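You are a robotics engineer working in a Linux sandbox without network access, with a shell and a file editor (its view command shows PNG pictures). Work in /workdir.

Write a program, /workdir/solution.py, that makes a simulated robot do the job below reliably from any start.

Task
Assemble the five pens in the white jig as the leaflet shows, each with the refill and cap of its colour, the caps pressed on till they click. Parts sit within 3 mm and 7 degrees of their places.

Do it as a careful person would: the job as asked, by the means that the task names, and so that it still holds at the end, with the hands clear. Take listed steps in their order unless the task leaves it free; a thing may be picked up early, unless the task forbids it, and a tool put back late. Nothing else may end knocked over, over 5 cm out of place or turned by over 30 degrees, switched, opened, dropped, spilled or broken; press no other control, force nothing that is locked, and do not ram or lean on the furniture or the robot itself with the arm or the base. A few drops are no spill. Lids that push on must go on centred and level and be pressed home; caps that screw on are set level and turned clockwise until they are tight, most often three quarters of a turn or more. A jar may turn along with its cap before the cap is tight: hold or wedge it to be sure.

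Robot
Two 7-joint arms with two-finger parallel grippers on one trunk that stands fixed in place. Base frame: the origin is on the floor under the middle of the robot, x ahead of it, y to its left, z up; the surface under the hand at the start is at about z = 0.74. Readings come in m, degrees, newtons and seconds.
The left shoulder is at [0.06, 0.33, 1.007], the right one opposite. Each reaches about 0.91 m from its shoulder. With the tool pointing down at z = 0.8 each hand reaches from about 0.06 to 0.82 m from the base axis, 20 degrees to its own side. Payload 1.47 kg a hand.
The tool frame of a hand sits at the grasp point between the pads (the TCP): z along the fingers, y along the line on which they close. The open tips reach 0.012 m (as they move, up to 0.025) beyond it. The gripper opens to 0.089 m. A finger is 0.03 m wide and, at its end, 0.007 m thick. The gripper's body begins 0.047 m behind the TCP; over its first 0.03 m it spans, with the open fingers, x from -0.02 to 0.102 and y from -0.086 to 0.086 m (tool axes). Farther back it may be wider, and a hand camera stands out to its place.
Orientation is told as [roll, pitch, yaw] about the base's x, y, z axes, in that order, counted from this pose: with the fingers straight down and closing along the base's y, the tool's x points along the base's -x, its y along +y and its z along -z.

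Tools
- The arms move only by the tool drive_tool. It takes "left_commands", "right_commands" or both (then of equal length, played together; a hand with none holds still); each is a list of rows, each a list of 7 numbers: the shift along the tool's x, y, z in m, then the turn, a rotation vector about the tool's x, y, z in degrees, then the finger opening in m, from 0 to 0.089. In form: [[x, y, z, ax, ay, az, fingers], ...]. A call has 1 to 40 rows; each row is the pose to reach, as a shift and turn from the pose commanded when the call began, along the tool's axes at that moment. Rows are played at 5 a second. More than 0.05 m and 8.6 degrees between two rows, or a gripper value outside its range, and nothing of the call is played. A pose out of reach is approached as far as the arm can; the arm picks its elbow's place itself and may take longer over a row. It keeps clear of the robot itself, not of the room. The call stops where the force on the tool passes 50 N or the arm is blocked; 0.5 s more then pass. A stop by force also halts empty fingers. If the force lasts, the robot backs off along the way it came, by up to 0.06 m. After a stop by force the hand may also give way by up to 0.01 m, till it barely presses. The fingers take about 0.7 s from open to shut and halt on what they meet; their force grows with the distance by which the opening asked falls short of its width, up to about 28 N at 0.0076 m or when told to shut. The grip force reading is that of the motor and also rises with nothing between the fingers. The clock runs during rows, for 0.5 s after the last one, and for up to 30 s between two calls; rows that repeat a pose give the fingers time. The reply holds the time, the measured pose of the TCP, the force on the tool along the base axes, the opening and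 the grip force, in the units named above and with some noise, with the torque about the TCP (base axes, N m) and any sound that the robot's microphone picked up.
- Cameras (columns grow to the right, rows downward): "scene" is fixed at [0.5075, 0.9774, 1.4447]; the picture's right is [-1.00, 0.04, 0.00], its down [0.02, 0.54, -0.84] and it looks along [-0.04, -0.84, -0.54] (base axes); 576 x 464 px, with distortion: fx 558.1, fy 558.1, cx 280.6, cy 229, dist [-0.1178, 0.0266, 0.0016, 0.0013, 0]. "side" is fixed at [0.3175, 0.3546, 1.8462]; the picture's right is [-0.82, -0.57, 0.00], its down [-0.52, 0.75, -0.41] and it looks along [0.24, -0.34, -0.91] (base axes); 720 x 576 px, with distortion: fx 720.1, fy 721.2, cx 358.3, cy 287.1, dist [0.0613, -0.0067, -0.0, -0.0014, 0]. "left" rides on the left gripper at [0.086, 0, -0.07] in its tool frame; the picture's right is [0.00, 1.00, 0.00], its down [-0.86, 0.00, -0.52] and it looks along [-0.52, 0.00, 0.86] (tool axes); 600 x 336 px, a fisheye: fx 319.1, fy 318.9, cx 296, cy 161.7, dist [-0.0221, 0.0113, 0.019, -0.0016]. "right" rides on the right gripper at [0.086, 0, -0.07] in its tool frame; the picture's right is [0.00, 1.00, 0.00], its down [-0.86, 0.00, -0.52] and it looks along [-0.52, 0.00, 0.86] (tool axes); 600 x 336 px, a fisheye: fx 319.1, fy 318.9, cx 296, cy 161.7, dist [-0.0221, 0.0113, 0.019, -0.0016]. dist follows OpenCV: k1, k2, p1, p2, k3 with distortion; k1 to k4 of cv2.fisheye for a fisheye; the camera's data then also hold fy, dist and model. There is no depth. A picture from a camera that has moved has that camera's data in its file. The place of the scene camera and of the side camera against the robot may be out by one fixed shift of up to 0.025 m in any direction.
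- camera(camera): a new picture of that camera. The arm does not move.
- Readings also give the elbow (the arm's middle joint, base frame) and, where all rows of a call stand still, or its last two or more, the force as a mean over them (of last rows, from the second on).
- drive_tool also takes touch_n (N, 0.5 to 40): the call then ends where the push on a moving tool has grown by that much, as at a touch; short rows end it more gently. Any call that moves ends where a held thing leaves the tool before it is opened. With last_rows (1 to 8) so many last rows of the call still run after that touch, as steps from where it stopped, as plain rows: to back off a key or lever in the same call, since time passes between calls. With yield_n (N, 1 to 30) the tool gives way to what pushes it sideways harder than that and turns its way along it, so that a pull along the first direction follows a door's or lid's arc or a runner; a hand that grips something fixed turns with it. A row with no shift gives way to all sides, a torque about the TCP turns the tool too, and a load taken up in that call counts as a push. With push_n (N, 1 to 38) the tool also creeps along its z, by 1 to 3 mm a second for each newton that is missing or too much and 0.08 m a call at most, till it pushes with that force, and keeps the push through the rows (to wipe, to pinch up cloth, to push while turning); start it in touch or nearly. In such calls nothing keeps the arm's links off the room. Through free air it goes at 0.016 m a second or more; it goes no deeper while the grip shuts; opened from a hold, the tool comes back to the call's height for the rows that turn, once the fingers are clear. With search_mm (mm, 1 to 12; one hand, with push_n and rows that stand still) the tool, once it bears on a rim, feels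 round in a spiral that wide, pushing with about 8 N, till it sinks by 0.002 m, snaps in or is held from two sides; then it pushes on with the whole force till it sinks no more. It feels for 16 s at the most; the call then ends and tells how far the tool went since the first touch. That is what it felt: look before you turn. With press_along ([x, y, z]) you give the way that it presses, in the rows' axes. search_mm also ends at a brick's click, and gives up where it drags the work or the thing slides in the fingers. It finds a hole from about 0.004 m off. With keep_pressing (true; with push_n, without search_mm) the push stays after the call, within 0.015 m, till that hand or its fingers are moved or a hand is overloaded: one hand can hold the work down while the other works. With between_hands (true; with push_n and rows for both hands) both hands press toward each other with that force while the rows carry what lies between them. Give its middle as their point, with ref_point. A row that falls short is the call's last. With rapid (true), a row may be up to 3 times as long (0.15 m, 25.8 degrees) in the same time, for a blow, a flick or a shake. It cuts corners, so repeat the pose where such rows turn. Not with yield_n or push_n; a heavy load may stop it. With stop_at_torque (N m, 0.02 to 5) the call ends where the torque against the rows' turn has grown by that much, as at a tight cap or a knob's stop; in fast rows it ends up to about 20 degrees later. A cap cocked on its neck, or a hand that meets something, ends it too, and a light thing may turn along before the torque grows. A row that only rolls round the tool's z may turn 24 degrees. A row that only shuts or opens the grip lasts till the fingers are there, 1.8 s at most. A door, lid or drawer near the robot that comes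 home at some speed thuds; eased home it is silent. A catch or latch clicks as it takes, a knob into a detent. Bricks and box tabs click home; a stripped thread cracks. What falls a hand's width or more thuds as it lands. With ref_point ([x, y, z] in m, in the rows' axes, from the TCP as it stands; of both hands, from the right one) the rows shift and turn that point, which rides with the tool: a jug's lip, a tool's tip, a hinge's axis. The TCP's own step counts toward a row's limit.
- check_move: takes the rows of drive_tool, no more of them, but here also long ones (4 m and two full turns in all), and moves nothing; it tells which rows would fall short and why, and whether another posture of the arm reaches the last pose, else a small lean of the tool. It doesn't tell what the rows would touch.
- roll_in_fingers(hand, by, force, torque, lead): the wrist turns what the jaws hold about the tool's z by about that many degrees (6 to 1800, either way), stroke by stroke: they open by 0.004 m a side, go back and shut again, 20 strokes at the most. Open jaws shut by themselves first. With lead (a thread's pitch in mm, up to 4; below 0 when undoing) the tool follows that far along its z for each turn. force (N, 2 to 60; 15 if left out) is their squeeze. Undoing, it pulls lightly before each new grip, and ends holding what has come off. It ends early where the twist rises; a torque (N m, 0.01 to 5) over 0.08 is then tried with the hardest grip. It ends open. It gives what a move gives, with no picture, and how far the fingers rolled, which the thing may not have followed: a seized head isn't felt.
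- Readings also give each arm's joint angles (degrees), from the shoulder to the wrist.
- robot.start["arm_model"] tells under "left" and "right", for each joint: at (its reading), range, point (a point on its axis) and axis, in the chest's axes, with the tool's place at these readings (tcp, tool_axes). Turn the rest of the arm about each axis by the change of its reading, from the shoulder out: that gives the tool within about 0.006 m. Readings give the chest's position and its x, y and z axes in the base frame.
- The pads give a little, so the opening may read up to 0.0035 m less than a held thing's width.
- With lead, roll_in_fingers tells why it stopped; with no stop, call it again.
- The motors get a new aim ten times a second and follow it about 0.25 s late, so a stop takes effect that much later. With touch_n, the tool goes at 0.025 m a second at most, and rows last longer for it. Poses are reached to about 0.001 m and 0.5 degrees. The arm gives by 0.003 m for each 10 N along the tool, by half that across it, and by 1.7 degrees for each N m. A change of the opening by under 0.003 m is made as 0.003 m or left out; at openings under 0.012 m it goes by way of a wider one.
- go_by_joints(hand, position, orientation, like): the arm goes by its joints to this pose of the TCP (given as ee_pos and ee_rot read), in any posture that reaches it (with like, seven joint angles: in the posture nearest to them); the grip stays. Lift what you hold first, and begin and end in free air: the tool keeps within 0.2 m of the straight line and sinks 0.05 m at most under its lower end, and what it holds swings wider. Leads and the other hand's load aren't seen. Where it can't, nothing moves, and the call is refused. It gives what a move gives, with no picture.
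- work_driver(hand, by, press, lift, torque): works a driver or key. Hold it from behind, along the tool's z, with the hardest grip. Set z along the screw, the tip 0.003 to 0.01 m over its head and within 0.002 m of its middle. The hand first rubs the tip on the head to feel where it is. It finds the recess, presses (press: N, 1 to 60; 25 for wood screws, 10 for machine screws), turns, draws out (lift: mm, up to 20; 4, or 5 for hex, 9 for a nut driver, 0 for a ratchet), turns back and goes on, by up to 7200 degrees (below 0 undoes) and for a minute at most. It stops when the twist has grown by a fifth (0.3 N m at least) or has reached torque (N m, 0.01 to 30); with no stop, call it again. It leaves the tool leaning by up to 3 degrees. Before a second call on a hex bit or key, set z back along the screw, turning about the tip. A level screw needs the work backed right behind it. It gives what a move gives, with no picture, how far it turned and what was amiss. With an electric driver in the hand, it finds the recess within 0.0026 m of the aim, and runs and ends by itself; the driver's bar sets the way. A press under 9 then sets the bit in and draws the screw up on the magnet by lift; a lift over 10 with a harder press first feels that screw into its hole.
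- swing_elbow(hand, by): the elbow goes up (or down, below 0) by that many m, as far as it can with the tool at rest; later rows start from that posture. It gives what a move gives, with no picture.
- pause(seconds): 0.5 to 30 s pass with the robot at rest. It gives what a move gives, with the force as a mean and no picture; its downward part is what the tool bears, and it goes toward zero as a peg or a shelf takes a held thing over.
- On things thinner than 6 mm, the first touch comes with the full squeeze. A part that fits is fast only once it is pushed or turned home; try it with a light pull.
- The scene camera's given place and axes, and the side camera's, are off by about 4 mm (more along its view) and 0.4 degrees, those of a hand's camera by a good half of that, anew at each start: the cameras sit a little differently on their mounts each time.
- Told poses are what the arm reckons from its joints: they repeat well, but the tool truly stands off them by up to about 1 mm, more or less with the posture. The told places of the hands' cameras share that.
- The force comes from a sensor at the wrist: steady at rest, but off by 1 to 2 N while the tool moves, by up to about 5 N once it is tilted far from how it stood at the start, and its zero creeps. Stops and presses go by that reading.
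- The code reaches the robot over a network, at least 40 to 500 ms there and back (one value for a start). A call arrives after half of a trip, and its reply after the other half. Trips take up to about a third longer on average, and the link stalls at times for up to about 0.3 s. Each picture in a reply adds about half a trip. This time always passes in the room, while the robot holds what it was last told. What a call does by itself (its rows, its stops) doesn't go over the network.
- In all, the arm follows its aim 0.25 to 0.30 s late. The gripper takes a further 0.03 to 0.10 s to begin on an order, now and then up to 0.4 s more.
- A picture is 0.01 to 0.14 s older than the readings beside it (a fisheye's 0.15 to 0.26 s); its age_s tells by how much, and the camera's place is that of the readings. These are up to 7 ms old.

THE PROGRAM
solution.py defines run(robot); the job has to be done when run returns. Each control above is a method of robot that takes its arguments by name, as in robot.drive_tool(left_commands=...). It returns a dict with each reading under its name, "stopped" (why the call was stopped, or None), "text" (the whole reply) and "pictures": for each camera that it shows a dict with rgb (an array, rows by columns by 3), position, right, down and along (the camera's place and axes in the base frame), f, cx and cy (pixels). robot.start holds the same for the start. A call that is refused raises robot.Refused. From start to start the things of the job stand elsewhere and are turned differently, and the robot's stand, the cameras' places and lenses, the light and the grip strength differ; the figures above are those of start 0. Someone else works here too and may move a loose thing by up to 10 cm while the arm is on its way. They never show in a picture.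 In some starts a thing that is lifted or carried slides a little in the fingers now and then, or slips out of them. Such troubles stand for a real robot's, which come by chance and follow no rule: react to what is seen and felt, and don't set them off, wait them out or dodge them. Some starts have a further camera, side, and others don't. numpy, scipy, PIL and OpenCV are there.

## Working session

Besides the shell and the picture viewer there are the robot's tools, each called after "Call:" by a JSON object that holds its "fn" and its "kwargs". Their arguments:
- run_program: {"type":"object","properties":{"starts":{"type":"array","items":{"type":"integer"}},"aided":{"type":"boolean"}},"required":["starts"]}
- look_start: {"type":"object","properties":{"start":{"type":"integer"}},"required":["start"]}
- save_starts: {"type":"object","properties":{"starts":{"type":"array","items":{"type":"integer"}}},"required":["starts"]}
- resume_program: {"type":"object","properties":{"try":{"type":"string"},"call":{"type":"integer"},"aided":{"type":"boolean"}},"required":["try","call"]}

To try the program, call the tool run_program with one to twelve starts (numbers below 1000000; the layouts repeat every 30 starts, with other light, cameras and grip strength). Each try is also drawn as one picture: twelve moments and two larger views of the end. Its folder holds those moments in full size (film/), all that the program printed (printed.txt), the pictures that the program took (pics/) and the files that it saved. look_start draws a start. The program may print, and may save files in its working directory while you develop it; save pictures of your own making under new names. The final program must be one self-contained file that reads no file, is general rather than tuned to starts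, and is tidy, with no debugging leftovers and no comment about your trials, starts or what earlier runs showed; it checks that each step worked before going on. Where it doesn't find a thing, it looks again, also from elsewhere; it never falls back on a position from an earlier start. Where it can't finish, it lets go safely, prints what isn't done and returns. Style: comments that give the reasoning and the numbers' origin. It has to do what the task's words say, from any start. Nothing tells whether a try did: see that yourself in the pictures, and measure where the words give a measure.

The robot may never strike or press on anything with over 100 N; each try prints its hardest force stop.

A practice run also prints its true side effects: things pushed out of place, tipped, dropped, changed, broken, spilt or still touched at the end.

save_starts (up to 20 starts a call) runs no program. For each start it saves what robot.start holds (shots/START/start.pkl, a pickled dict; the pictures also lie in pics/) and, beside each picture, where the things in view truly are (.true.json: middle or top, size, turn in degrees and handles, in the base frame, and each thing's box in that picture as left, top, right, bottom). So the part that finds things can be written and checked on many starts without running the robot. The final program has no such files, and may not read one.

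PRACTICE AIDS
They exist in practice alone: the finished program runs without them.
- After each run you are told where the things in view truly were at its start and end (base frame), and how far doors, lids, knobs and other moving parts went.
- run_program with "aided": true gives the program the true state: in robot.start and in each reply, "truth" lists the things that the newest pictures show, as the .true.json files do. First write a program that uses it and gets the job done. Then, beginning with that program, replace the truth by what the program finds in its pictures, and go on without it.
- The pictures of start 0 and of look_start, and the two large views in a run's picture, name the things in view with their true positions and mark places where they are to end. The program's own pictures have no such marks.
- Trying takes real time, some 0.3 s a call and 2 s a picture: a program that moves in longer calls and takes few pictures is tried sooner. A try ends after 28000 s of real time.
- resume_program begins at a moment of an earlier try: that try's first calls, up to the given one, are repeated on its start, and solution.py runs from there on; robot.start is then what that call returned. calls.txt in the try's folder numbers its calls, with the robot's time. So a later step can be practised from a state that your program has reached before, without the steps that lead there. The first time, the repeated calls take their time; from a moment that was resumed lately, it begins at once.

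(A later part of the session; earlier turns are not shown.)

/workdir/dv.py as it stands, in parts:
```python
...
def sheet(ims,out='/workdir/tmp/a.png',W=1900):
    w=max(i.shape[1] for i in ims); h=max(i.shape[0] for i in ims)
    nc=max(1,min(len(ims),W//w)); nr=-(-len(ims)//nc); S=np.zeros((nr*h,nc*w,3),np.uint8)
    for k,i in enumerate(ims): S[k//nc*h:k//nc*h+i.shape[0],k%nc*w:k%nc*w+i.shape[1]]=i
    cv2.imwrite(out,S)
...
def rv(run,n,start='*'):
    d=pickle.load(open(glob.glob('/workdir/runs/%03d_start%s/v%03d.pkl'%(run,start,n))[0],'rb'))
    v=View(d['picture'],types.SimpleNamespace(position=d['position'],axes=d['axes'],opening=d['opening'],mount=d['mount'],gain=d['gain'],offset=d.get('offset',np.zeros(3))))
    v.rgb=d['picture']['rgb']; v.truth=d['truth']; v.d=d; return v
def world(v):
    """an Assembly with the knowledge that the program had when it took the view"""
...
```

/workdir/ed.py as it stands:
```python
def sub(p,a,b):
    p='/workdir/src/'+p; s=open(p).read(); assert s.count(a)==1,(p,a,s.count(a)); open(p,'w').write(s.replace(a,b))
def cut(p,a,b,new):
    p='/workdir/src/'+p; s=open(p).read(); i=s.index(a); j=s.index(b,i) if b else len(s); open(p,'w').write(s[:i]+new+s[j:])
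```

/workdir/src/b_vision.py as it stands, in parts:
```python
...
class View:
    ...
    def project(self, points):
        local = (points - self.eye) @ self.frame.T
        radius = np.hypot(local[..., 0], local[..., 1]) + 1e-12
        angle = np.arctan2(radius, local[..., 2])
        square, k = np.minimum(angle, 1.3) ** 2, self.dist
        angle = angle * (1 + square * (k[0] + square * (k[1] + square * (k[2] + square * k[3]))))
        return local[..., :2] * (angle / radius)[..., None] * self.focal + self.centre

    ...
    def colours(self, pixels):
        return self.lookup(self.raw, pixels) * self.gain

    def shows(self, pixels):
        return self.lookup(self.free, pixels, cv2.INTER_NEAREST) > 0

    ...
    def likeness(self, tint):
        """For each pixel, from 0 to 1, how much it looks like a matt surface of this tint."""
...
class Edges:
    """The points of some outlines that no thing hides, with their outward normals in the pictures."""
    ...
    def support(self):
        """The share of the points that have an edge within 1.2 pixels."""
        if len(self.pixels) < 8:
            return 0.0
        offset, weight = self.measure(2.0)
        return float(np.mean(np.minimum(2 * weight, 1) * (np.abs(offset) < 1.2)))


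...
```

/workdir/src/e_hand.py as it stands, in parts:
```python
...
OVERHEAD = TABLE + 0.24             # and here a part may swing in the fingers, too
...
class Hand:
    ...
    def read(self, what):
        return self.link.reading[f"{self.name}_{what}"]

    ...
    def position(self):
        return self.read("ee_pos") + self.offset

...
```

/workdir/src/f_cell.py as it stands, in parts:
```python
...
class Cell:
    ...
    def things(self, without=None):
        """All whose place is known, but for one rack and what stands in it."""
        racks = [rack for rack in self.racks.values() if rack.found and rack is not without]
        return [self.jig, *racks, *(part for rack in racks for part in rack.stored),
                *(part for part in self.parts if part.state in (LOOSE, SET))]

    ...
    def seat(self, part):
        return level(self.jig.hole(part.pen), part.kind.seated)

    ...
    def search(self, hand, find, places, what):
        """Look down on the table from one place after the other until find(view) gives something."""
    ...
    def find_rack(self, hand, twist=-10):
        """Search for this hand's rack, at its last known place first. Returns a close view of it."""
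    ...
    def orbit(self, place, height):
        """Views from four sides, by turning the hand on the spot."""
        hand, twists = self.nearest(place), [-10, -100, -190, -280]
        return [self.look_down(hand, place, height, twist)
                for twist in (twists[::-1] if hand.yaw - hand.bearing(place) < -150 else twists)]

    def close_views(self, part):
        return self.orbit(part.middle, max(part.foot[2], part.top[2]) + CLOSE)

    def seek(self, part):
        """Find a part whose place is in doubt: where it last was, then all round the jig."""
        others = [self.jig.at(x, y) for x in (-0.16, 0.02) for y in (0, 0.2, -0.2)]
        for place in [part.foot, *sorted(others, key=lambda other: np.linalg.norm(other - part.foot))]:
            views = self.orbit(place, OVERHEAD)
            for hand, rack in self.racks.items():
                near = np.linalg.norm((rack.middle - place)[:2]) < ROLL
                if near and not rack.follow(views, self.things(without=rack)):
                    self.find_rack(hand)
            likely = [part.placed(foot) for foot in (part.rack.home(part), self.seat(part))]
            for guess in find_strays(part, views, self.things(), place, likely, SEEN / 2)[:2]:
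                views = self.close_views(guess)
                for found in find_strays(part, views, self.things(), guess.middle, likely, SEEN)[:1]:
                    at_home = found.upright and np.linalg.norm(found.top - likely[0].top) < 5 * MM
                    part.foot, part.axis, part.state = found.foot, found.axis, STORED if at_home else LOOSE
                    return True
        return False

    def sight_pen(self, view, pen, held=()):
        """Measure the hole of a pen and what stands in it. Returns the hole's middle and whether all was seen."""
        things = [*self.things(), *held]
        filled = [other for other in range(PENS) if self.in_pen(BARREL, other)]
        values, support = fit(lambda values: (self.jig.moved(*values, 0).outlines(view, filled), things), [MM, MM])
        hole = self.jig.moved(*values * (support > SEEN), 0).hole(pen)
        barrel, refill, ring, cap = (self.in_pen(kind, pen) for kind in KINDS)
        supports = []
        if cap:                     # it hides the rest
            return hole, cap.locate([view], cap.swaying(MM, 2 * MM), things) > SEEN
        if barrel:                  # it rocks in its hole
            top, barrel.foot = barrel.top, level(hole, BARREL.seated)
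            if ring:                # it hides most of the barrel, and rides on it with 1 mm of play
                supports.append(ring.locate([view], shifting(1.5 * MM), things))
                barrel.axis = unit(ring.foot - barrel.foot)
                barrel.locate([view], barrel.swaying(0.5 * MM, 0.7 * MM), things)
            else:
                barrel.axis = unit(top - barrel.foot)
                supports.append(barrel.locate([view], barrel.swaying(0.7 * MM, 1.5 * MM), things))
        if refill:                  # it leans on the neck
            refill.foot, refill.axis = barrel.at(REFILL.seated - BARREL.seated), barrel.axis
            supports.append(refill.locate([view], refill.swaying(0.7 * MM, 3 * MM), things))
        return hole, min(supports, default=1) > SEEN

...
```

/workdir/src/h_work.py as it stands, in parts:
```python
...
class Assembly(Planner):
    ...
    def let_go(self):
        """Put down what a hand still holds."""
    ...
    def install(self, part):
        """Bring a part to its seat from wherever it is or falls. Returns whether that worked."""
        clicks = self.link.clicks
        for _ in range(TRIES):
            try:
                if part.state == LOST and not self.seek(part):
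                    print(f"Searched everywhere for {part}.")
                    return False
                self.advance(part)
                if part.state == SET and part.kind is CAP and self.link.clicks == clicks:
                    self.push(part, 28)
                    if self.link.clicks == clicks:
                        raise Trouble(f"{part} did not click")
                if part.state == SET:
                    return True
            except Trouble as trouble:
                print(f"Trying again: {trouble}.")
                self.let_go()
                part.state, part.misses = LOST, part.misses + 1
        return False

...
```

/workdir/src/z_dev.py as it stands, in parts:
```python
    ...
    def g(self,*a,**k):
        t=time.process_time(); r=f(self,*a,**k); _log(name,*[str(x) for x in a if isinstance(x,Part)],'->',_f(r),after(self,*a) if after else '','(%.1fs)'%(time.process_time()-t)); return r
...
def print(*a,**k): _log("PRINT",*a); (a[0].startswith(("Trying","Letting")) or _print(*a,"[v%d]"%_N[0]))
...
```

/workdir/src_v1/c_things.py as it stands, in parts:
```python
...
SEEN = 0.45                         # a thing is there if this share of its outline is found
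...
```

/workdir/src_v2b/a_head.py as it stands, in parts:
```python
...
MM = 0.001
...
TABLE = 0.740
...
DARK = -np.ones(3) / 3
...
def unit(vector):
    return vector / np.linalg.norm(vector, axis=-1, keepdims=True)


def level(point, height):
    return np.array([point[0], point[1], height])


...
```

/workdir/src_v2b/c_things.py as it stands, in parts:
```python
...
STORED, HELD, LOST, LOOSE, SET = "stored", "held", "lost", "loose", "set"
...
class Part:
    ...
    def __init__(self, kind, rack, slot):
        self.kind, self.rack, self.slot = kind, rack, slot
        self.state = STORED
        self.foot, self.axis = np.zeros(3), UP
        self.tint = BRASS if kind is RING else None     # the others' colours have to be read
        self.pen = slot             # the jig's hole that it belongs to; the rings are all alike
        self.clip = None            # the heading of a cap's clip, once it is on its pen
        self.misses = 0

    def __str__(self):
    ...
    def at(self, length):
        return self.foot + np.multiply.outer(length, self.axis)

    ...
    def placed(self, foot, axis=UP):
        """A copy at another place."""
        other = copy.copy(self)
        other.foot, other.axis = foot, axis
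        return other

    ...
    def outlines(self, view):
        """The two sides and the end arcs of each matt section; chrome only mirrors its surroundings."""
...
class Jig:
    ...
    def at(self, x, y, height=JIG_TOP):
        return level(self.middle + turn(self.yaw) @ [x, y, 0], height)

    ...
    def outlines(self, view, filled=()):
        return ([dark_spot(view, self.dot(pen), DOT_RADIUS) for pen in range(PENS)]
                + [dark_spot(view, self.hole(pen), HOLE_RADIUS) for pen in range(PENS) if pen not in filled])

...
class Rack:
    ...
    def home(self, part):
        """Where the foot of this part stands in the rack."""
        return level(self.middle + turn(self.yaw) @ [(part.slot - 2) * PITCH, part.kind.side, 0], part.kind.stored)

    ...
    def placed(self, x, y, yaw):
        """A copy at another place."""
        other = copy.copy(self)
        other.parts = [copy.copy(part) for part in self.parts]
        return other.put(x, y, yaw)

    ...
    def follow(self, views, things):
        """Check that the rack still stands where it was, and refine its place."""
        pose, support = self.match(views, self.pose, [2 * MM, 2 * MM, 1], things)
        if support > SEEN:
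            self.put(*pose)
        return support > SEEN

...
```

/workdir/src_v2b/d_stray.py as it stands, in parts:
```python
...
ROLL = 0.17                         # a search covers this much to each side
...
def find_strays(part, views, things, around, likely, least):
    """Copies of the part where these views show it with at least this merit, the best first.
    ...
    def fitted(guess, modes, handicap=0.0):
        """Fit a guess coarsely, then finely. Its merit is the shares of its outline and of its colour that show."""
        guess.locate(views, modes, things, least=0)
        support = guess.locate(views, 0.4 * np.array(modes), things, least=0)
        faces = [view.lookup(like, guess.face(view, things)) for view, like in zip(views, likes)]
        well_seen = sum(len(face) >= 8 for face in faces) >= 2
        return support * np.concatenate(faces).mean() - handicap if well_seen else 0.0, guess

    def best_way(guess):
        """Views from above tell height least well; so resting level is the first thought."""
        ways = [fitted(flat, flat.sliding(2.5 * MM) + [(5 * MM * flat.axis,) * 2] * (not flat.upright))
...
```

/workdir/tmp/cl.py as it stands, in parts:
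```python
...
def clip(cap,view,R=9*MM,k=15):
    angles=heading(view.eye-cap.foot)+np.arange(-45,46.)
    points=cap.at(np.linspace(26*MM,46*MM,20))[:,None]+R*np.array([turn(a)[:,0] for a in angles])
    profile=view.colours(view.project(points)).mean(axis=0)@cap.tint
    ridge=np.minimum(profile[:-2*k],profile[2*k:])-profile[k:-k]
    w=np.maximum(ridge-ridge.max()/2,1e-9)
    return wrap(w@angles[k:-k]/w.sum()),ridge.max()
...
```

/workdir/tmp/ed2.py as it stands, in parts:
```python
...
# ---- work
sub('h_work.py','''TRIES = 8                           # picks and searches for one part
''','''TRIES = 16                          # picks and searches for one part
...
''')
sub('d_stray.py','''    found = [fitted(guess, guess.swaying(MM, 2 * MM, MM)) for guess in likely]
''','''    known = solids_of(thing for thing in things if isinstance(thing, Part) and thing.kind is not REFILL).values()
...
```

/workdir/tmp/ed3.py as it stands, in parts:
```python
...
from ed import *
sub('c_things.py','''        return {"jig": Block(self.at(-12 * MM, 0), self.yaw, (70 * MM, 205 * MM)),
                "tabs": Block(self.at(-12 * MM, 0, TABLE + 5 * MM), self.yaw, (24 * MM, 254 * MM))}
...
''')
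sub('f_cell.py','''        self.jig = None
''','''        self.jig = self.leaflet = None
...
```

View /workdir/tmp/a.png

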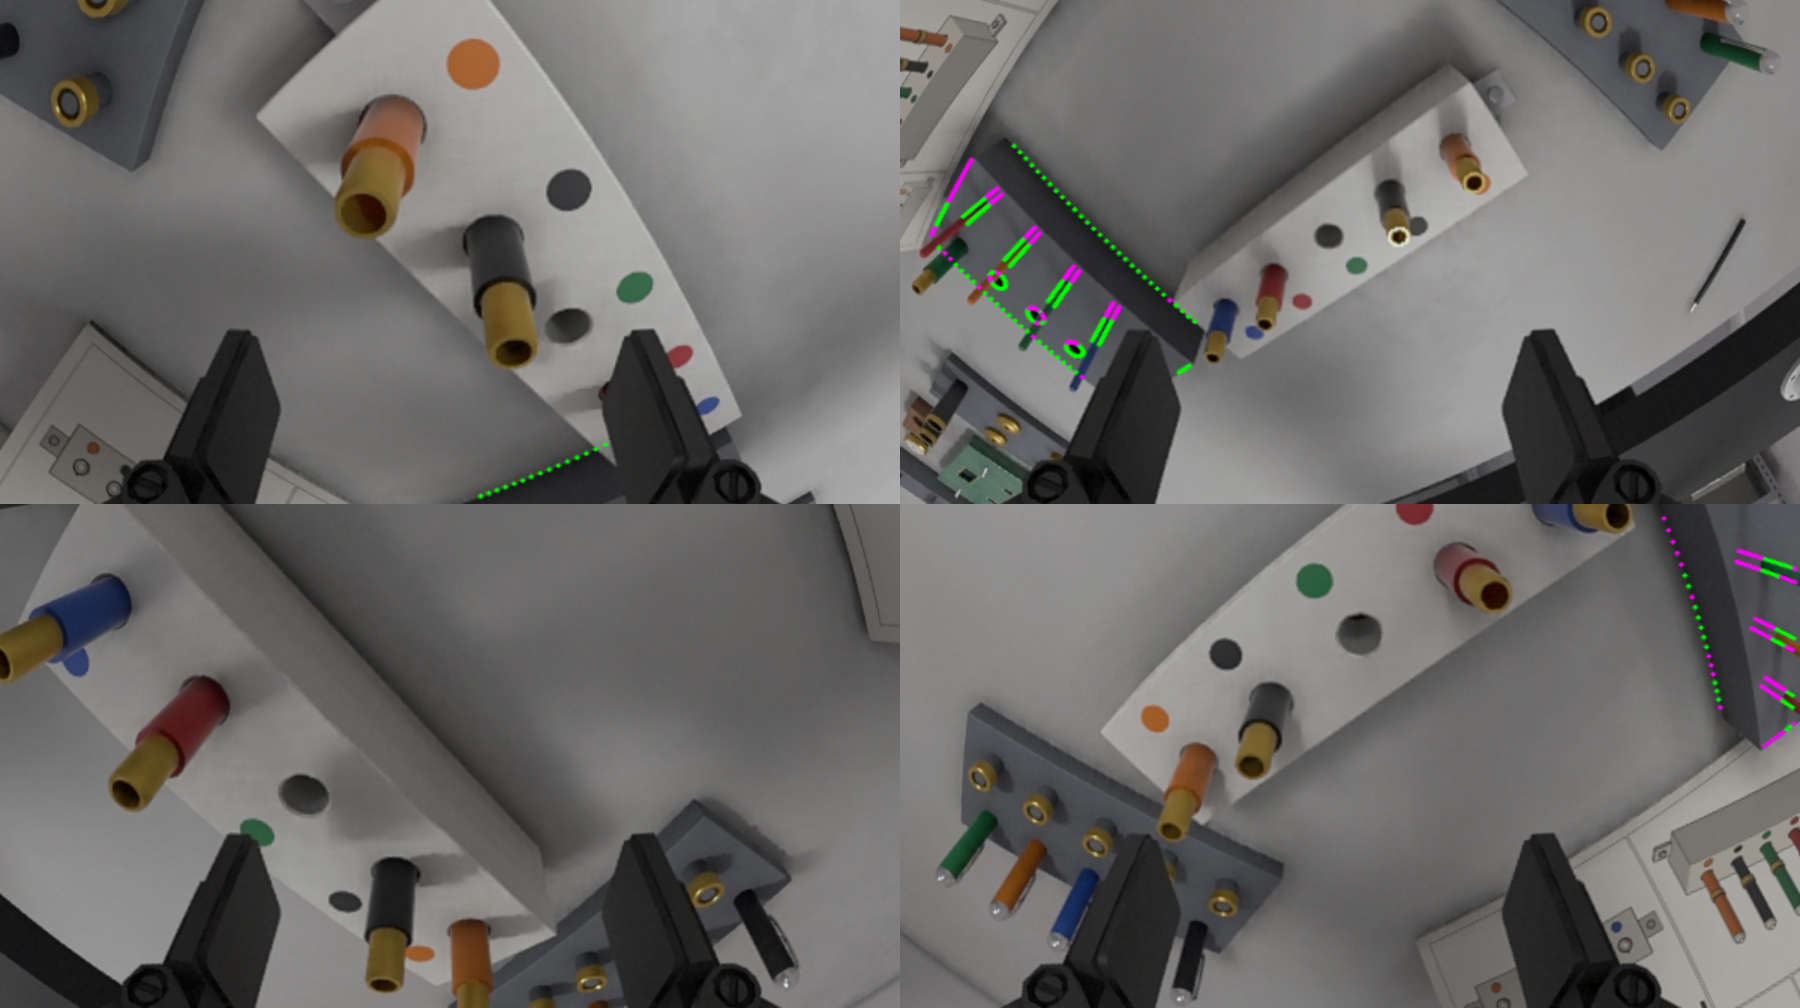

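```bash
cd /workdir && python3 - <<'E'
from ed import *
sub('d_stray.py','''        well_seen = sum(len(face) >= 8 for face in faces) >= 2
''','''        well_seen = sum(len(face) >= 8 for face in faces) >= 2
        if part.tint is DARK:       # a shadow or a rack's dark side has an edge on one side only
            pairs = [[Edges([side], things) for side in guess.outlines(view)[:2]] for view in views]
            well_seen &= sum(min(side.support() for side in pair) for pair in pairs) > SEEN
''')
cut('f_cell.py',"    def seek(self, part):","    def sight_pen",'''    def sightings(self, part):
        """Copies of a part wherever it is seen: first where it last was, then all round the jig."""
        others = [self.jig.at(x, y) for x in (-0.16, 0.02) for y in (0, 0.2, -0.2)]
        for place in [part.foot, *sorted(others, key=lambda other: np.linalg.norm(other - part.foot))]:
            views = self.orbit(place, OVERHEAD)
            for hand, rack in self.racks.items():
                near = np.linalg.norm((rack.middle - place)[:2]) < ROLL
                if near and not rack.follow(views, self.things(without=rack)):
                    self.find_rack(hand)
            likely = [part.placed(foot) for foot in (part.rack.home(part), self.seat(part))]
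            for guess in find_strays(part, views, self.things(), place, likely, SEEN / 2)[:2]:
                yield from find_strays(part, self.close_views(guess), self.things(), guess.middle, likely, SEEN)[:1]

    def seek(self, part):
        """Find a part whose place is in doubt. Returns whether that worked."""
        best = None
        for found in self.sightings(part):
            # What has been tried twice in vain may be an illusion, and counts only if nothing else shows.
            fresh = sum(np.linalg.norm(found.middle - place) < 10 * MM for place in part.vain) < 2
            best = found if fresh else best or found
            if fresh:
                break
        if best:
            at_home = best.upright and np.linalg.norm(best.top - part.placed(part.rack.home(part)).top) < 5 * MM
            part.foot, part.axis, part.state = best.foot, best.axis, STORED if at_home else LOOSE
        return best is not None

''')
sub('c_things.py',"        self.misses = 0\n","        self.misses, self.vain = 0, []      # tries that failed, and where it seemed to lie then\n")
sub('h_work.py','''                self.let_go()
                part.state, part.misses''','''                part.vain += [part.middle] * (part.state == LOOSE)
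                self.let_go()
                part.state, part.misses''')
E
cat > tmp/reg.py <<'E'
import sys; sys.path.insert(0,'/workdir')
import os; os.environ['OMP_NUM_THREADS']=os.environ['OPENBLAS_NUM_THREADS']='1'
from dv import *
import re,multiprocessing as mp
cv2.setNumThreads(1)
def cases(runs):
  for run in runs:
    for d in sorted(glob.glob('/workdir/runs/%03d_start*'%run)):
        st=d.split('start')[1]; L=open(d+'/log.txt').read().split('\n'); pend=[]; seen=[]
        for l in L:
            m=re.search(r'strays (\d+) (.*)',l)
            if m:
                r=re.search(r'mid \[(.*?)\] ax \[(.*?)\]',m[2]); pend.append((int(m[1]),r and np.array(r[1].split(),float)))
            m=re.search(r'seek the (\w+) of pen (\d) -> (\w+) .*mid \[(.*?)\]',l)
            if m:
                mid=np.array(m[4].split(),float)
                if not any(np.linalg.norm(mid-x)<0.03 for x in seen):
                    for n,old in pend[:4]: yield run,st,n,m[1],int(m[2])-1,old,mid if m[3]=='True' else None
                seen.append(mid); pend=[]
def one(a):
    run,st,n,kn,pen,old,final=a; V=[rv(run,n+i,st) for i in range(4)]; c=world(V[0]); p=[p for p in c.parts if p.kind.name==kn and p.pen==pen][0]; p.state=LOST
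    around=np.mean([v.position for v in V],axis=0); far=abs(around[2]-OVERHEAD)<0.005; O=level(c.jig.middle,TABLE)
    r=find_strays(p,V,c.things(),around,[p.placed(f) for f in (p.rack.home(p),c.seat(p))],SEEN/2 if far else SEEN)
    T=[np.array(t['centre']) for v in V for t in v.truth if kn in t['name'] and 'centre' in t]
    K=[q.middle for q in c.things() if isinstance(q,Part) and q.kind is p.kind]
    T=[t for t in T if all(np.linalg.norm(t-k)>0.008 for k in K)]
    ref=T[0] if T and kn!='cap' else final
    f=lambda m:'-' if m is None else '?%s'%np.round((m-O)*1000).astype(int) if ref is None else 'ok' if np.linalg.norm(m-ref)<(0.012 if far else 0.004) else 'BAD%s'%np.round((m-O)*1000).astype(int)
    new=[f(s.middle) for s in r[:2]]
    return f(old),new,'%d:%s:%d %s%d %s ref %s d%s'%(run,st,n,kn,pen+1,'far' if far else 'near',None if ref is None else np.round((ref-O)*1000).astype(int),'' if ref is None else int(1000*np.linalg.norm((ref-around)[:2])))
if __name__=='__main__':
    with mp.Pool(2) as P: R=P.map(one,list(cases(map(int,sys.argv[1:]))),1)
    print(len(R),'both ok',sum(o=='ok' and n[:1]==['ok'] for o,n,s in R),'extra false seconds',sum(len(n)>1 and n[0]=='ok' and n[1]!='ok' for o,n,s in R))
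    for o,n,s in R:
        if not(o=='ok' and n[:1]==['ok']): print(s,'old',o,'new',*n)
E
timeout 570 python3 tmp/reg.py 22
```

```text
74 both ok 56 extra false seconds 2
22:11:189 cap3 far ref None d old - new ?[-60  -2  30]
22:11:193 cap3 far ref None d old - new ?[-60  -2  30]
22:11:197 cap3 far ref None d old - new ?[-61  -2  30] ?[-61  -2  30]
22:11:201 cap3 far ref None d old - new
22:24:29 barrel5 far ref [-207  -97    7] d207 old - new
22:24:33 barrel5 far ref [-207  -97    7] d246 old - new
22:24:37 barrel5 far ref [-207  -97    7] d249 old - new BAD[-153 -122   69]
22:7:155 cap4 far ref [  -9 -329    8] d288 old BAD[-77 114   7] new
22:7:159 cap4 near ref [  -9 -329    8] d448 old - new
22:7:163 cap4 near ref [  -9 -329    8] d448 old - new
22:7:167 cap4 far ref [  -9 -329    8] d330 old BAD[-118  107    7] new
22:9:37 barrel3 far ref [-12 216  45] d214 old - new
22:9:41 barrel3 far ref [-12 216  45] d217 old - new
22:9:45 barrel3 far ref [-12 216  45] d262 old - new
22:9:140 cap1 far ref [  30 -283   21] d364 old - new
22:9:144 cap1 far ref [  30 -283   21] d282 old - new
22:9:148 cap1 far ref [  30 -283   21] d483 old - new
22:9:152 cap1 far ref [  30 -283   21] d340 old - new
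```

```bash
cd /workdir && timeout 575 python3 tmp/reg.py 20 | grep -vE "old - new *$"
```

```text
100 both ok 66 extra false seconds 6
20:10:189 cap4 far ref [ -14 -203   44] d43 old ok new BAD[ -11 -109   12] BAD[  13 -113    5]
20:12:172 ring3 near ref [ -68 -163   18] d0 old BAD[   8 -227   28] new ok ok
20:13:103 refill4 far ref [-252 -223    3] d311 old BAD[ 27 -44   3] new BAD[ 28 -49  16]
20:13:111 refill4 near ref [-252 -223    3] d442 old - new BAD[27 37  3]
20:13:115 refill4 far ref [-252 -223    3] d351 old BAD[ 59 148   3] new
20:13:171 refill4 far ref [-252 -223    3] d397 old BAD[ 27 -30   3] new BAD[27  7  3] BAD[ 27 -19   3]
20:13:175 refill4 near ref [-252 -223    3] d339 old BAD[110 146   3] new
20:13:253 refill5 near ref [160  36   3] d161 old BAD[120 168  54] new BAD[120 168  55] BAD[120 168  54]
20:13:257 refill5 near ref [160  36   3] d160 old BAD[120 168  54] new BAD[120 168  54] BAD[120 168  54]
20:13:309 refill2 near ref [160  36   3] d165 old BAD[159 168  54] new BAD[159 168  55] BAD[159 168  54]
20:13:313 refill2 far ref [160  36   3] d162 old BAD[160 168  54] new BAD[160 168  54] BAD[160 168  54]
20:6:25 barrel4 far ref [-66 103   7] d156 old BAD[-69  86  25] new BAD[-73  87  21] ok
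20:6:151 cap2 far ref [-288   62    7] d337 old BAD[ 3 49 74] new BAD[ 7 48 69] BAD[ 7 48 69]
20:7:95 refill4 far ref [-149   65    3] d178 old BAD[-76 123   3] new
20:7:182 cap4 far ref [   7 -213   21] d172 old BAD[-90 113   7] new
20:7:194 cap4 far ref [   7 -213   21] d213 old BAD[  9 128  30] new
20:8:25 barrel4 far ref [-47 -92   7] d71 old BAD[-49 -75  18] new ok
20:8:138 ring3 far ref [ -66 -114    4] d1 old BAD[ -45 -128    9] new BAD[ -45 -128    9] BAD[ 2  1 80]
20:8:142 ring3 near ref [ -66 -114    4] d25 old BAD[  40 -236   29] new ok ok
20:8:236 cap2 far ref [-228   -5    7] d247 old BAD[-27  41  43] new
20:9:37 barrel3 far ref [ 14 155   7] d155 old BAD[  7 147  20] new BAD[  4 147  21] BAD[ -7 172   7]
20:9:103 refill5 far ref [ -64 -154    3] d98 old BAD[ -61 -166    3] new BAD[ -61 -166    3]
20:9:112 refill5 far ref [  19 -333   13] d206 old BAD[  13 -284   34] new BAD[  14 -293   34] BAD[   4 -287   34]
20:9:148 ring1 far ref [-62  46   4] d2 old BAD[-23 157   8] new BAD[-23 157   8]
20:9:152 ring1 near ref [-62  46   4] d117 old BAD[-21 157   9] new ok BAD[-21 158   9]
```

```bash
cd /workdir && cat > tmp/t4.py <<'E'
# t4.py run:start:n:kind:pen:x,y,z ... : crop 4 views round a point (mm from the jig), with finder's best
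import sys; sys.path.insert(0,'/workdir')
from dv import *
ims=[]
for a in sys.argv[1:]:
    run,st,n,kn,pen,xyz=a.split(':'); V=[rv(int(run),int(n)+i,st) for i in range(4)]; c=world(V[0]); P=level(c.jig.middle,TABLE)+np.array(xyz.split(','),float)*MM
    p=[p for p in c.parts if p.kind.name==kn and p.pen==int(pen)-1][0]
    for v in V:
        x,y=np.round(v.project(P)).astype(int); li=v.likeness(p.tint)
        im=np.pad((255*(v.rgb[...,::-1]/255.)**0.7).astype(np.uint8),((400,400),(400,400),(0,0))); li=np.pad(li,400)
        b=np.s_[np.clip(y+400-50,0,1000):np.clip(y+400+50,100,1100),np.clip(x+400-50,0,1300):np.clip(x+400+50,100,1400)]
        im=cv2.resize(im[b],None,fx=3,fy=3,interpolation=cv2.INTER_CUBIC); l=cv2.resize(li[b],None,fx=3,fy=3)
        cv2.drawContours(im,cv2.findContours(np.uint8(l>0.5),cv2.RETR_LIST,cv2.CHAIN_APPROX_NONE)[0],-1,(255,0,255),1); cv2.circle(im,(150,150),3,(0,255,255),-1); cv2.putText(im,a,(2,12),0,0.4,(0,255,255)); ims.append(im)
sheet(ims,W=1250)
E
python3 tmp/t4.py 20:10:189:cap:4:-14,-203,44 20:13:111:refill:4:27,37,3 20:9:148:ring:1:-62,46,4 20:8:138:ring:3:-66,-114,4
```

```text
(no output)
```

View /workdir/tmp/a.png

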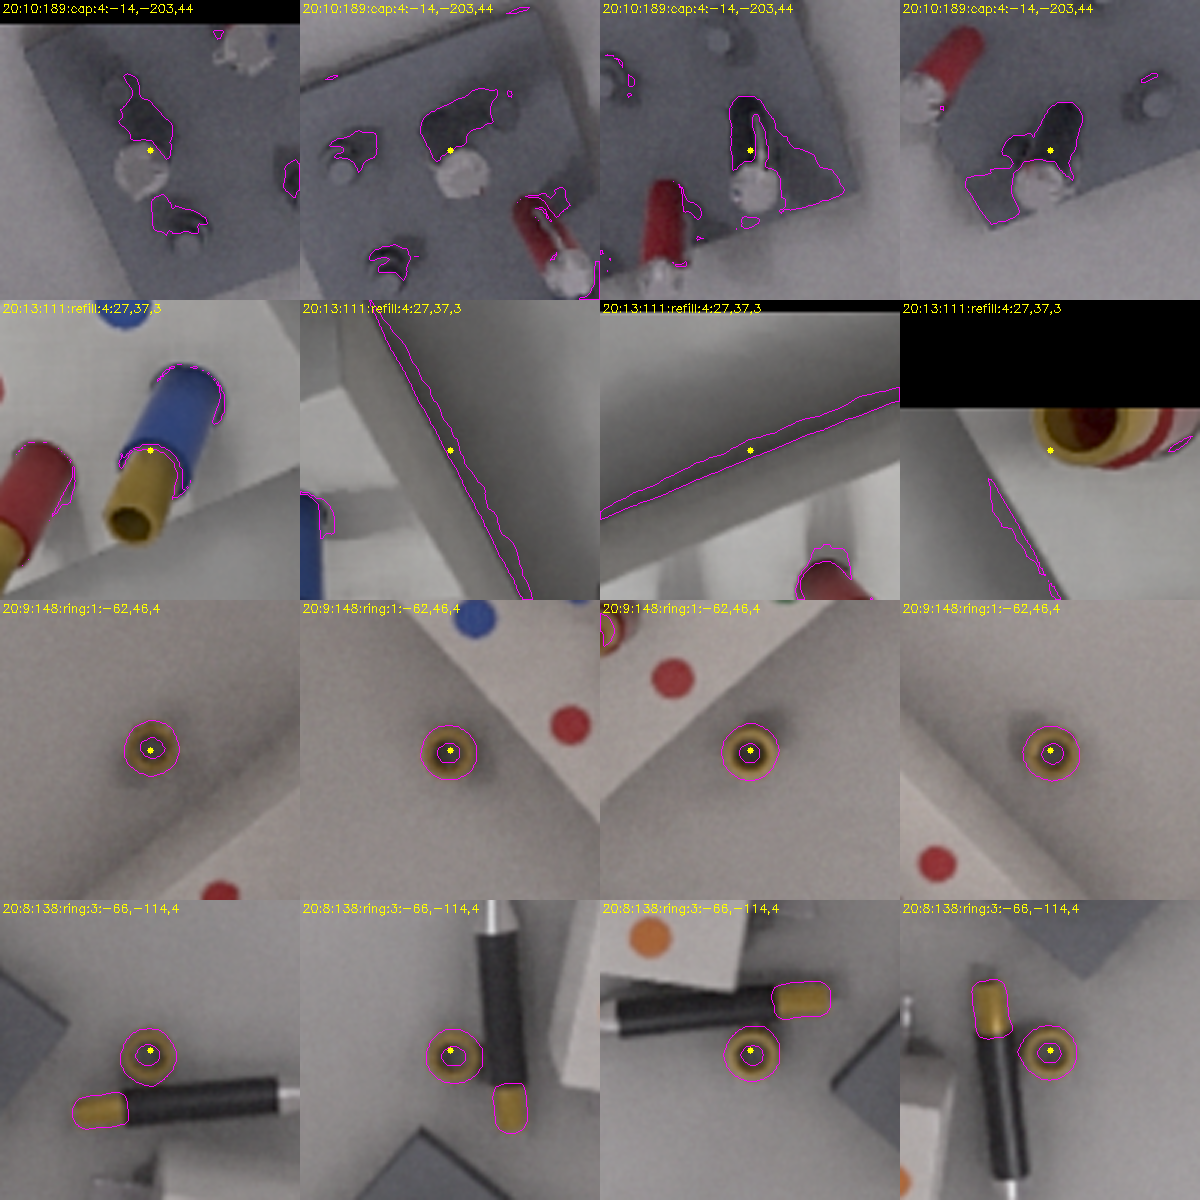

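```bash
cd /workdir && cat > tmp/t5.py <<'E'
import sys; sys.path.insert(0,'/workdir')
from dv import *
import re
def ratio(g,V,things):
    out=[]
    for v in V:
        E=[Edges([s],things) for s in g.outlines(v)[:2]]
        if all(len(e.pixels)>=8 for e in E):
            out.append(max(np.median(v.colours(e.pixels-2*e.normals).mean(axis=1))/np.median(v.colours(e.pixels+3*e.normals).mean(axis=1)) for e in E))
    return np.round(out,2)
for run in (20,22,18,17):
  for d in sorted(glob.glob('/workdir/runs/%03d_start*'%run)):
    st=d.split('start')[1]; seen=[]
    if not os.path.exists(d+'/log.txt'): continue
    for m in re.finditer(r"strays (\d+) \['the (\w+) of pen 4\[\w+ mid \[(.*?)\] ax \[(.*?)\]",open(d+'/log.txt').read()):
        if m[2]=='ring': continue
        n=int(m[1]); V=[rv(run,n+i,st) for i in range(4)]; c=world(V[0]); p=[p for p in c.parts if p.kind.name==m[2] and p.pen==3][0]; p.state=LOST
        mid=np.array(m[3].split(),float); ax=unit(np.array(m[4].split(),float)); g=p.placed(mid-ax*p.kind.length/2,ax); far=abs(V[0].position[2]-OVERHEAD)<0.005
        if any(np.linalg.norm(mid-x)<0.03 and f==far for x,f in seen): continue
        seen.append((mid,far))
        T=[np.array(t['centre']) for v in V for t in v.truth if m[2] in t['name'] and 'centre' in t]
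        print(run,st,n,m[2],'far' if far else 'near',np.round((mid-level(c.jig.middle,TABLE))*1000),'up' if g.upright else '','TRUE' if any(np.linalg.norm(t-mid)<0.012 for t in T) else '?',ratio(g,V,c.things()))
E
python3 tmp/t5.py
```

```text
20 10 189 cap far [ -14. -203.   44.] up ? [0.88 0.76 0.97 0.68]
20 10 193 cap near [ -14. -203.   44.] up ? [1.1  1.2  0.51 0.47]
20 11 97 refill far [ -81. -106.    3.]  TRUE [0.3  0.27 0.25]
20 11 101 refill near [ -81. -106.    4.]  TRUE [0.36 0.41 0.42 0.34]
20 13 103 refill far [ 27. -44.   3.]  ? [0.81 0.8 ]
20 13 115 refill far [ 59. 148.   3.]  ? []
20 13 119 refill near [27. 15.  3.]  ? [0.83 0.76]
20 13 123 refill far [ 71. 128.  54.]  ? [1.1  1.07 0.8 ]
20 13 143 refill far [110. 147.   3.]  ? []
20 13 163 refill far [27. 62.  3.]  ? [0.77 0.77]
20 13 175 refill near [110. 146.   3.]  ? []
20 13 179 refill far [27.  9.  3.]  ? [0.83 0.76]
20 6 25 barrel far [-69.  86.  25.]  ? [0.58 0.63 0.38]
20 6 29 barrel near [-66. 104.   7.]  TRUE [0.39 0.45 0.66 0.61]
20 7 95 refill far [-76. 123.   3.]  ? []
20 7 99 refill near [-149.   64.    3.]  TRUE [0.34 0.32 0.34]
20 7 194 cap far [  9. 128.  30.] up ? [0.97 0.92 0.98]
20 7 202 cap far [   7. -212.   21.]  ? [0.59 0.6  0.7  0.61]
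20 7 214 cap far [-39. 123.   7.]  ? []
20 7 226 cap far [ -2. -41.  56.]  ? [0.39]
20 7 230 cap near [   7. -213.   21.]  ? [0.71 0.52 0.8 ]
20 7 271 cap far [-71. 103.  39.]  ? [0.85 0.79 0.74]
20 7 283 cap far [-122.  109.    7.]  ? [0.84]
20 7 295 cap far [-36. 205.  66.] up ? [0.41 1.   1.   0.99]
20 7 307 cap far [-115.  192.   34.]  ? [0.64 0.29 0.09 0.55]
20 8 25 barrel far [-49. -75.  18.]  ? [0.75 0.51]
20 8 29 barrel near [-47. -92.   7.]  TRUE [0.61 0.61 0.43]
22 11 103 refill far [-81. -86.   3.]  TRUE [0.3  0.28 0.27]
22 11 107 refill near [-81. -86.   3.]  TRUE [0.33 0.37 0.32 0.43]
22 11 112 refill far [-159.    1.    3.]  TRUE [0.46 0.41 0.36 0.38]
22 11 116 refill near [-159.    1.    3.]  TRUE [0.41 0.42 0.45 0.41]
22 13 26 barrel far [-82. -79.   7.]  TRUE [0.36 0.36 0.31 0.29]
22 13 30 barrel near [-82. -80.   7.]  TRUE [0.4  0.57 0.58 0.49]
22 13 35 barrel far [-160.    1.    7.]  TRUE [0.27 0.25 0.32 0.29]
22 13 39 barrel near [-160.    1.    7.]  TRUE [0.7  0.9  0.48 0.38]
22 13 44 barrel far [-112.   13.    7.]  TRUE [0.31 0.28 0.37 0.32]
22 13 48 barrel near [-112.   13.    7.]  TRUE [0.81 1.09 0.48 0.5 ]
22 13 114 refill far [-118.  -21.    3.]  TRUE [0.36 0.26 0.26]
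22 13 118 refill near [-118.  -21.    3.]  TRUE [0.42 0.38 0.38 0.39]
22 2 50 refill far [-99. 102.   3.]  TRUE [0.28 0.28 0.28]
22 2 54 refill near [-100.  102.    3.]  TRUE [0.44 0.37 0.41 0.34]
22 7 54 refill far [-40. 126.   3.]  ? [0.64 0.79]
22 7 58 refill near [-77.  40.   3.]  TRUE [0.35 0.34 0.29 0.34]
22 7 63 refill far [-195.   -7.    3.]  TRUE [0.33 0.38 0.4 ]
22 7 67 refill near [-194.   -6.    3.]  TRUE [0.4  0.37 0.42 0.42]
22 7 155 cap far [-77. 114.   7.]  ? [0.79 0.89 0.79]
22 7 167 cap far [-118.  107.    7.]  ? [0.83 0.9 ]
22 7 175 cap far [  -9. -329.    7.]  ? [0.31 0.33 0.36]
22 7 179 cap near [  -9. -329.    8.]  ? [0.49 0.5  0.43 0.54]
```

```bash
cd /workdir && wc -l src/*.py && cat src/d_stray.py
```

```text
  167 src/a_head.py
  233 src/b_vision.py
  309 src/c_things.py
  129 src/d_stray.py
  228 src/e_hand.py
  241 src/f_cell.py
  208 src/g_plan.py
  302 src/h_work.py
   99 src/z_dev.py
 1916 total
# ---------------------------------------------------------------- a part that has fallen
VOXEL = 2.5 * MM                    # under half the refill's width
ROLL = 0.17                         # a search covers this much to each side


def colour_cloud(views, likes, things, around):
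    """A grid of cells over the table, high where the views agree that the sought colour is there."""
    corner = level(around - ROLL, TABLE + VOXEL / 2)
    shape = (int(2 * ROLL / VOXEL),) * 2 + (int(0.17 / VOXEL),)
    cells = corner + VOXEL * np.indices(shape, np.float32).reshape(3, -1).T
    votes = np.array([view.lookup(like, view.project(cells)) for view, like in zip(views, likes)])
    index = np.flatnonzero((votes > 0.5).sum(axis=0) >= 2)
    for solid in solids_of(things).values():
        index = index[solid.distance(cells[index]) > MM]
    seen = np.array([view.sees(cells[index], things) for view in views])
    pro, contra = (votes[:, index] * seen).sum(axis=0), ((1 - votes[:, index]) * seen).sum(axis=0)
    cloud = np.zeros(len(cells))
    # One view alone tells no depth, and a free view of bare table outweighs two in favour.
    cloud[index] = ramp(pro - 2 * contra, 1, 3)
    return corner, cloud.reshape(shape)


def cloud_guesses(part, corner, cloud, count):
    """The best few copies of the part that lie with their coloured section in the cloud."""
    low, high, radius, _ = part.kind.sections[0]
    along = np.linspace(low - high, high - low, 40) / 2
    angles = 2.4 * np.arange(40)    # a spiral under the surface; the ring is hollow
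    ring = radius - 1.5 * MM if part.kind is RING else radius / 2
    random = np.random.default_rng(0)

    def best(middles, axes):
        first, second = across(axes)
        points = middles[:, None] + np.stack([along, ring * np.cos(angles), ring * np.sin(angles)], axis=1) @ \
            np.stack([axes, first, second], axis=1)
        cells = np.round((points - corner) / VOXEL).astype(int)
        inside = ((cells >= 0) & (cells < cloud.shape)).all(axis=-1)
        score = (cloud[tuple(np.moveaxis(cells * inside[..., None], -1, 0))] * inside).sum(axis=1)
        # Views from above leave the cloud too tall; the part is at its bottom.
        row = (score * (1 - 4 * (middles[:, 2] - TABLE))).argmax()
        return middles[row], axes[row]

    for _ in range(count):
        cells = np.argwhere(cloud > 0)
        if len(cells) < 8:
            return
        starts = corner + VOXEL * random.choice(cells, 30000)
        middle, axis = best(starts + random.normal(size=starts.shape) * 2 * MM, unit(random.normal(size=starts.shape)))
        for width in (1.0, 0.4, 0.2):
            shifts, swings = width * random.normal(size=(2, 3000, 3))
            middle, axis = best(middle + 4 * MM * shifts, unit(axis + 0.15 * swings))
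        guess = part.placed(middle - (low + high) / 2 * axis, axis)
        yield guess
        used = Cylinder(guess.foot, axis, low, high, radius).distance(corner + VOXEL * cells) < 2 * VOXEL
        cloud[tuple(cells[used].T)] = 0


def glitter(part, views, things):
    """How much the place of the part's chrome end stands out from the ground just beyond it."""
    low, high, radius, _ = part.kind.sections[-1]
    outward = 1 if low > 0 else -1
    contrasts = []
    for view in views:
        _, side, _ = part.facing(view)
        lengths, offsets = np.meshgrid(np.linspace(low, high, 8)[2:][::outward] - (outward < 0) * (high - low) / 3.5,
                                       np.linspace(-0.7, 0.7, 5) * radius)
        points = part.at(lengths.ravel()) + np.outer(offsets.ravel(), side)
        seen = view.sees(points, things)
        if seen.mean() > 0.7:
            grey = view.colours(view.project(points[seen])).min(axis=1)
            contrasts.append(np.ptp(grey) / (grey.mean() + 25))
    return np.mean(contrasts) if contrasts else 0.0


def reversed_part(part):
    """The part end for end, with its coloured section in the same place."""
    low, high = part.kind.sections[0][:2]
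    return part.placed(part.at(low + high), -part.axis)


def rested(part, things):
    """The ways in which a part like this one stands or lies level on the block or table beneath it."""
    kind, middle = part.kind, part.middle
    ground = max([TABLE] + [solid.middle[2] for solid in solids_of(things).values() if isinstance(solid, Block)
                            and solid.middle[2] < middle[2] and solid.distance(level(middle, TABLE)[None]) < 0])
    axis = unit(level(part.axis, 0))
    standing = part.placed(level(middle, ground))
    lying = part.placed(level(middle, ground + kind.width / 2) - kind.length / 2 * axis, axis)
    return [standing, lying] if kind is RING else [standing if part.axis[2] > 0.7 else lying]


def find_strays(part, views, things, around, likely, least):
    """Copies of the part where these views show it with at least this merit, the best first.

    likely are copies at places that may hide most of it.
    """
    likes = [view.likeness(part.tint) for view in views]

    def fitted(guess, modes, handicap=0.0):
        """Fit a guess coarsely, then finely. Its merit is the shares of its outline and of its colour that show."""
        guess.locate(views, modes, things, least=0)
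        support = guess.locate(views, 0.4 * np.array(modes), things, least=0)
        faces = [view.lookup(like, guess.face(view, things)) for view, like in zip(views, likes)]
        well_seen = sum(len(face) >= 8 for face in faces) >= 2
        if part.tint is DARK:       # a shadow or a rack's dark side has an edge on one side only
            pairs = [[Edges([side], things) for side in guess.outlines(view)[:2]] for view in views]
            well_seen &= sum(min(side.support() for side in pair) for pair in pairs) > SEEN
        return support * np.concatenate(faces).mean() - handicap if well_seen else 0.0, guess

    def best_way(guess):
        """Views from above tell height least well; so resting level is the first thought."""
        ways = [fitted(flat, flat.sliding(2.5 * MM) + [(5 * MM * flat.axis,) * 2] * (not flat.upright))
                for flat in rested(guess, things)]
        return max(*ways, fitted(guess, guess.swaying(3 * MM, 3 * MM, 5 * MM), 0.1), key=lambda way: way[0])

    known = solids_of(thing for thing in things if isinstance(thing, Part) and thing.kind is not REFILL).values()
    found = [fitted(guess, guess.swaying(MM, 2 * MM, MM)) for guess in likely]
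    for guess in cloud_guesses(part, *colour_cloud(views, likes, things, around), 4):
        if part.kind is RING:       # its ends are alike
            merit, stray = best_way(guess if guess.axis[2] > 0 else reversed_part(guess))
        else:
            ways = [best_way(way) for way in (reversed_part(guess), guess)]
            merit, stray = max(ways, key=lambda way: way[0] + glitter(way[1], views, things) * (part.kind is not BARREL))
        if all(solid.distance(stray.middle[None]) > 0 for solid in known):      # else the fit has slid onto another part
            found.append((merit, stray))
            if merit > 0.8:
                break
    return [stray for merit, stray in sorted(found, key=lambda way: -way[0]) if merit > least]
```

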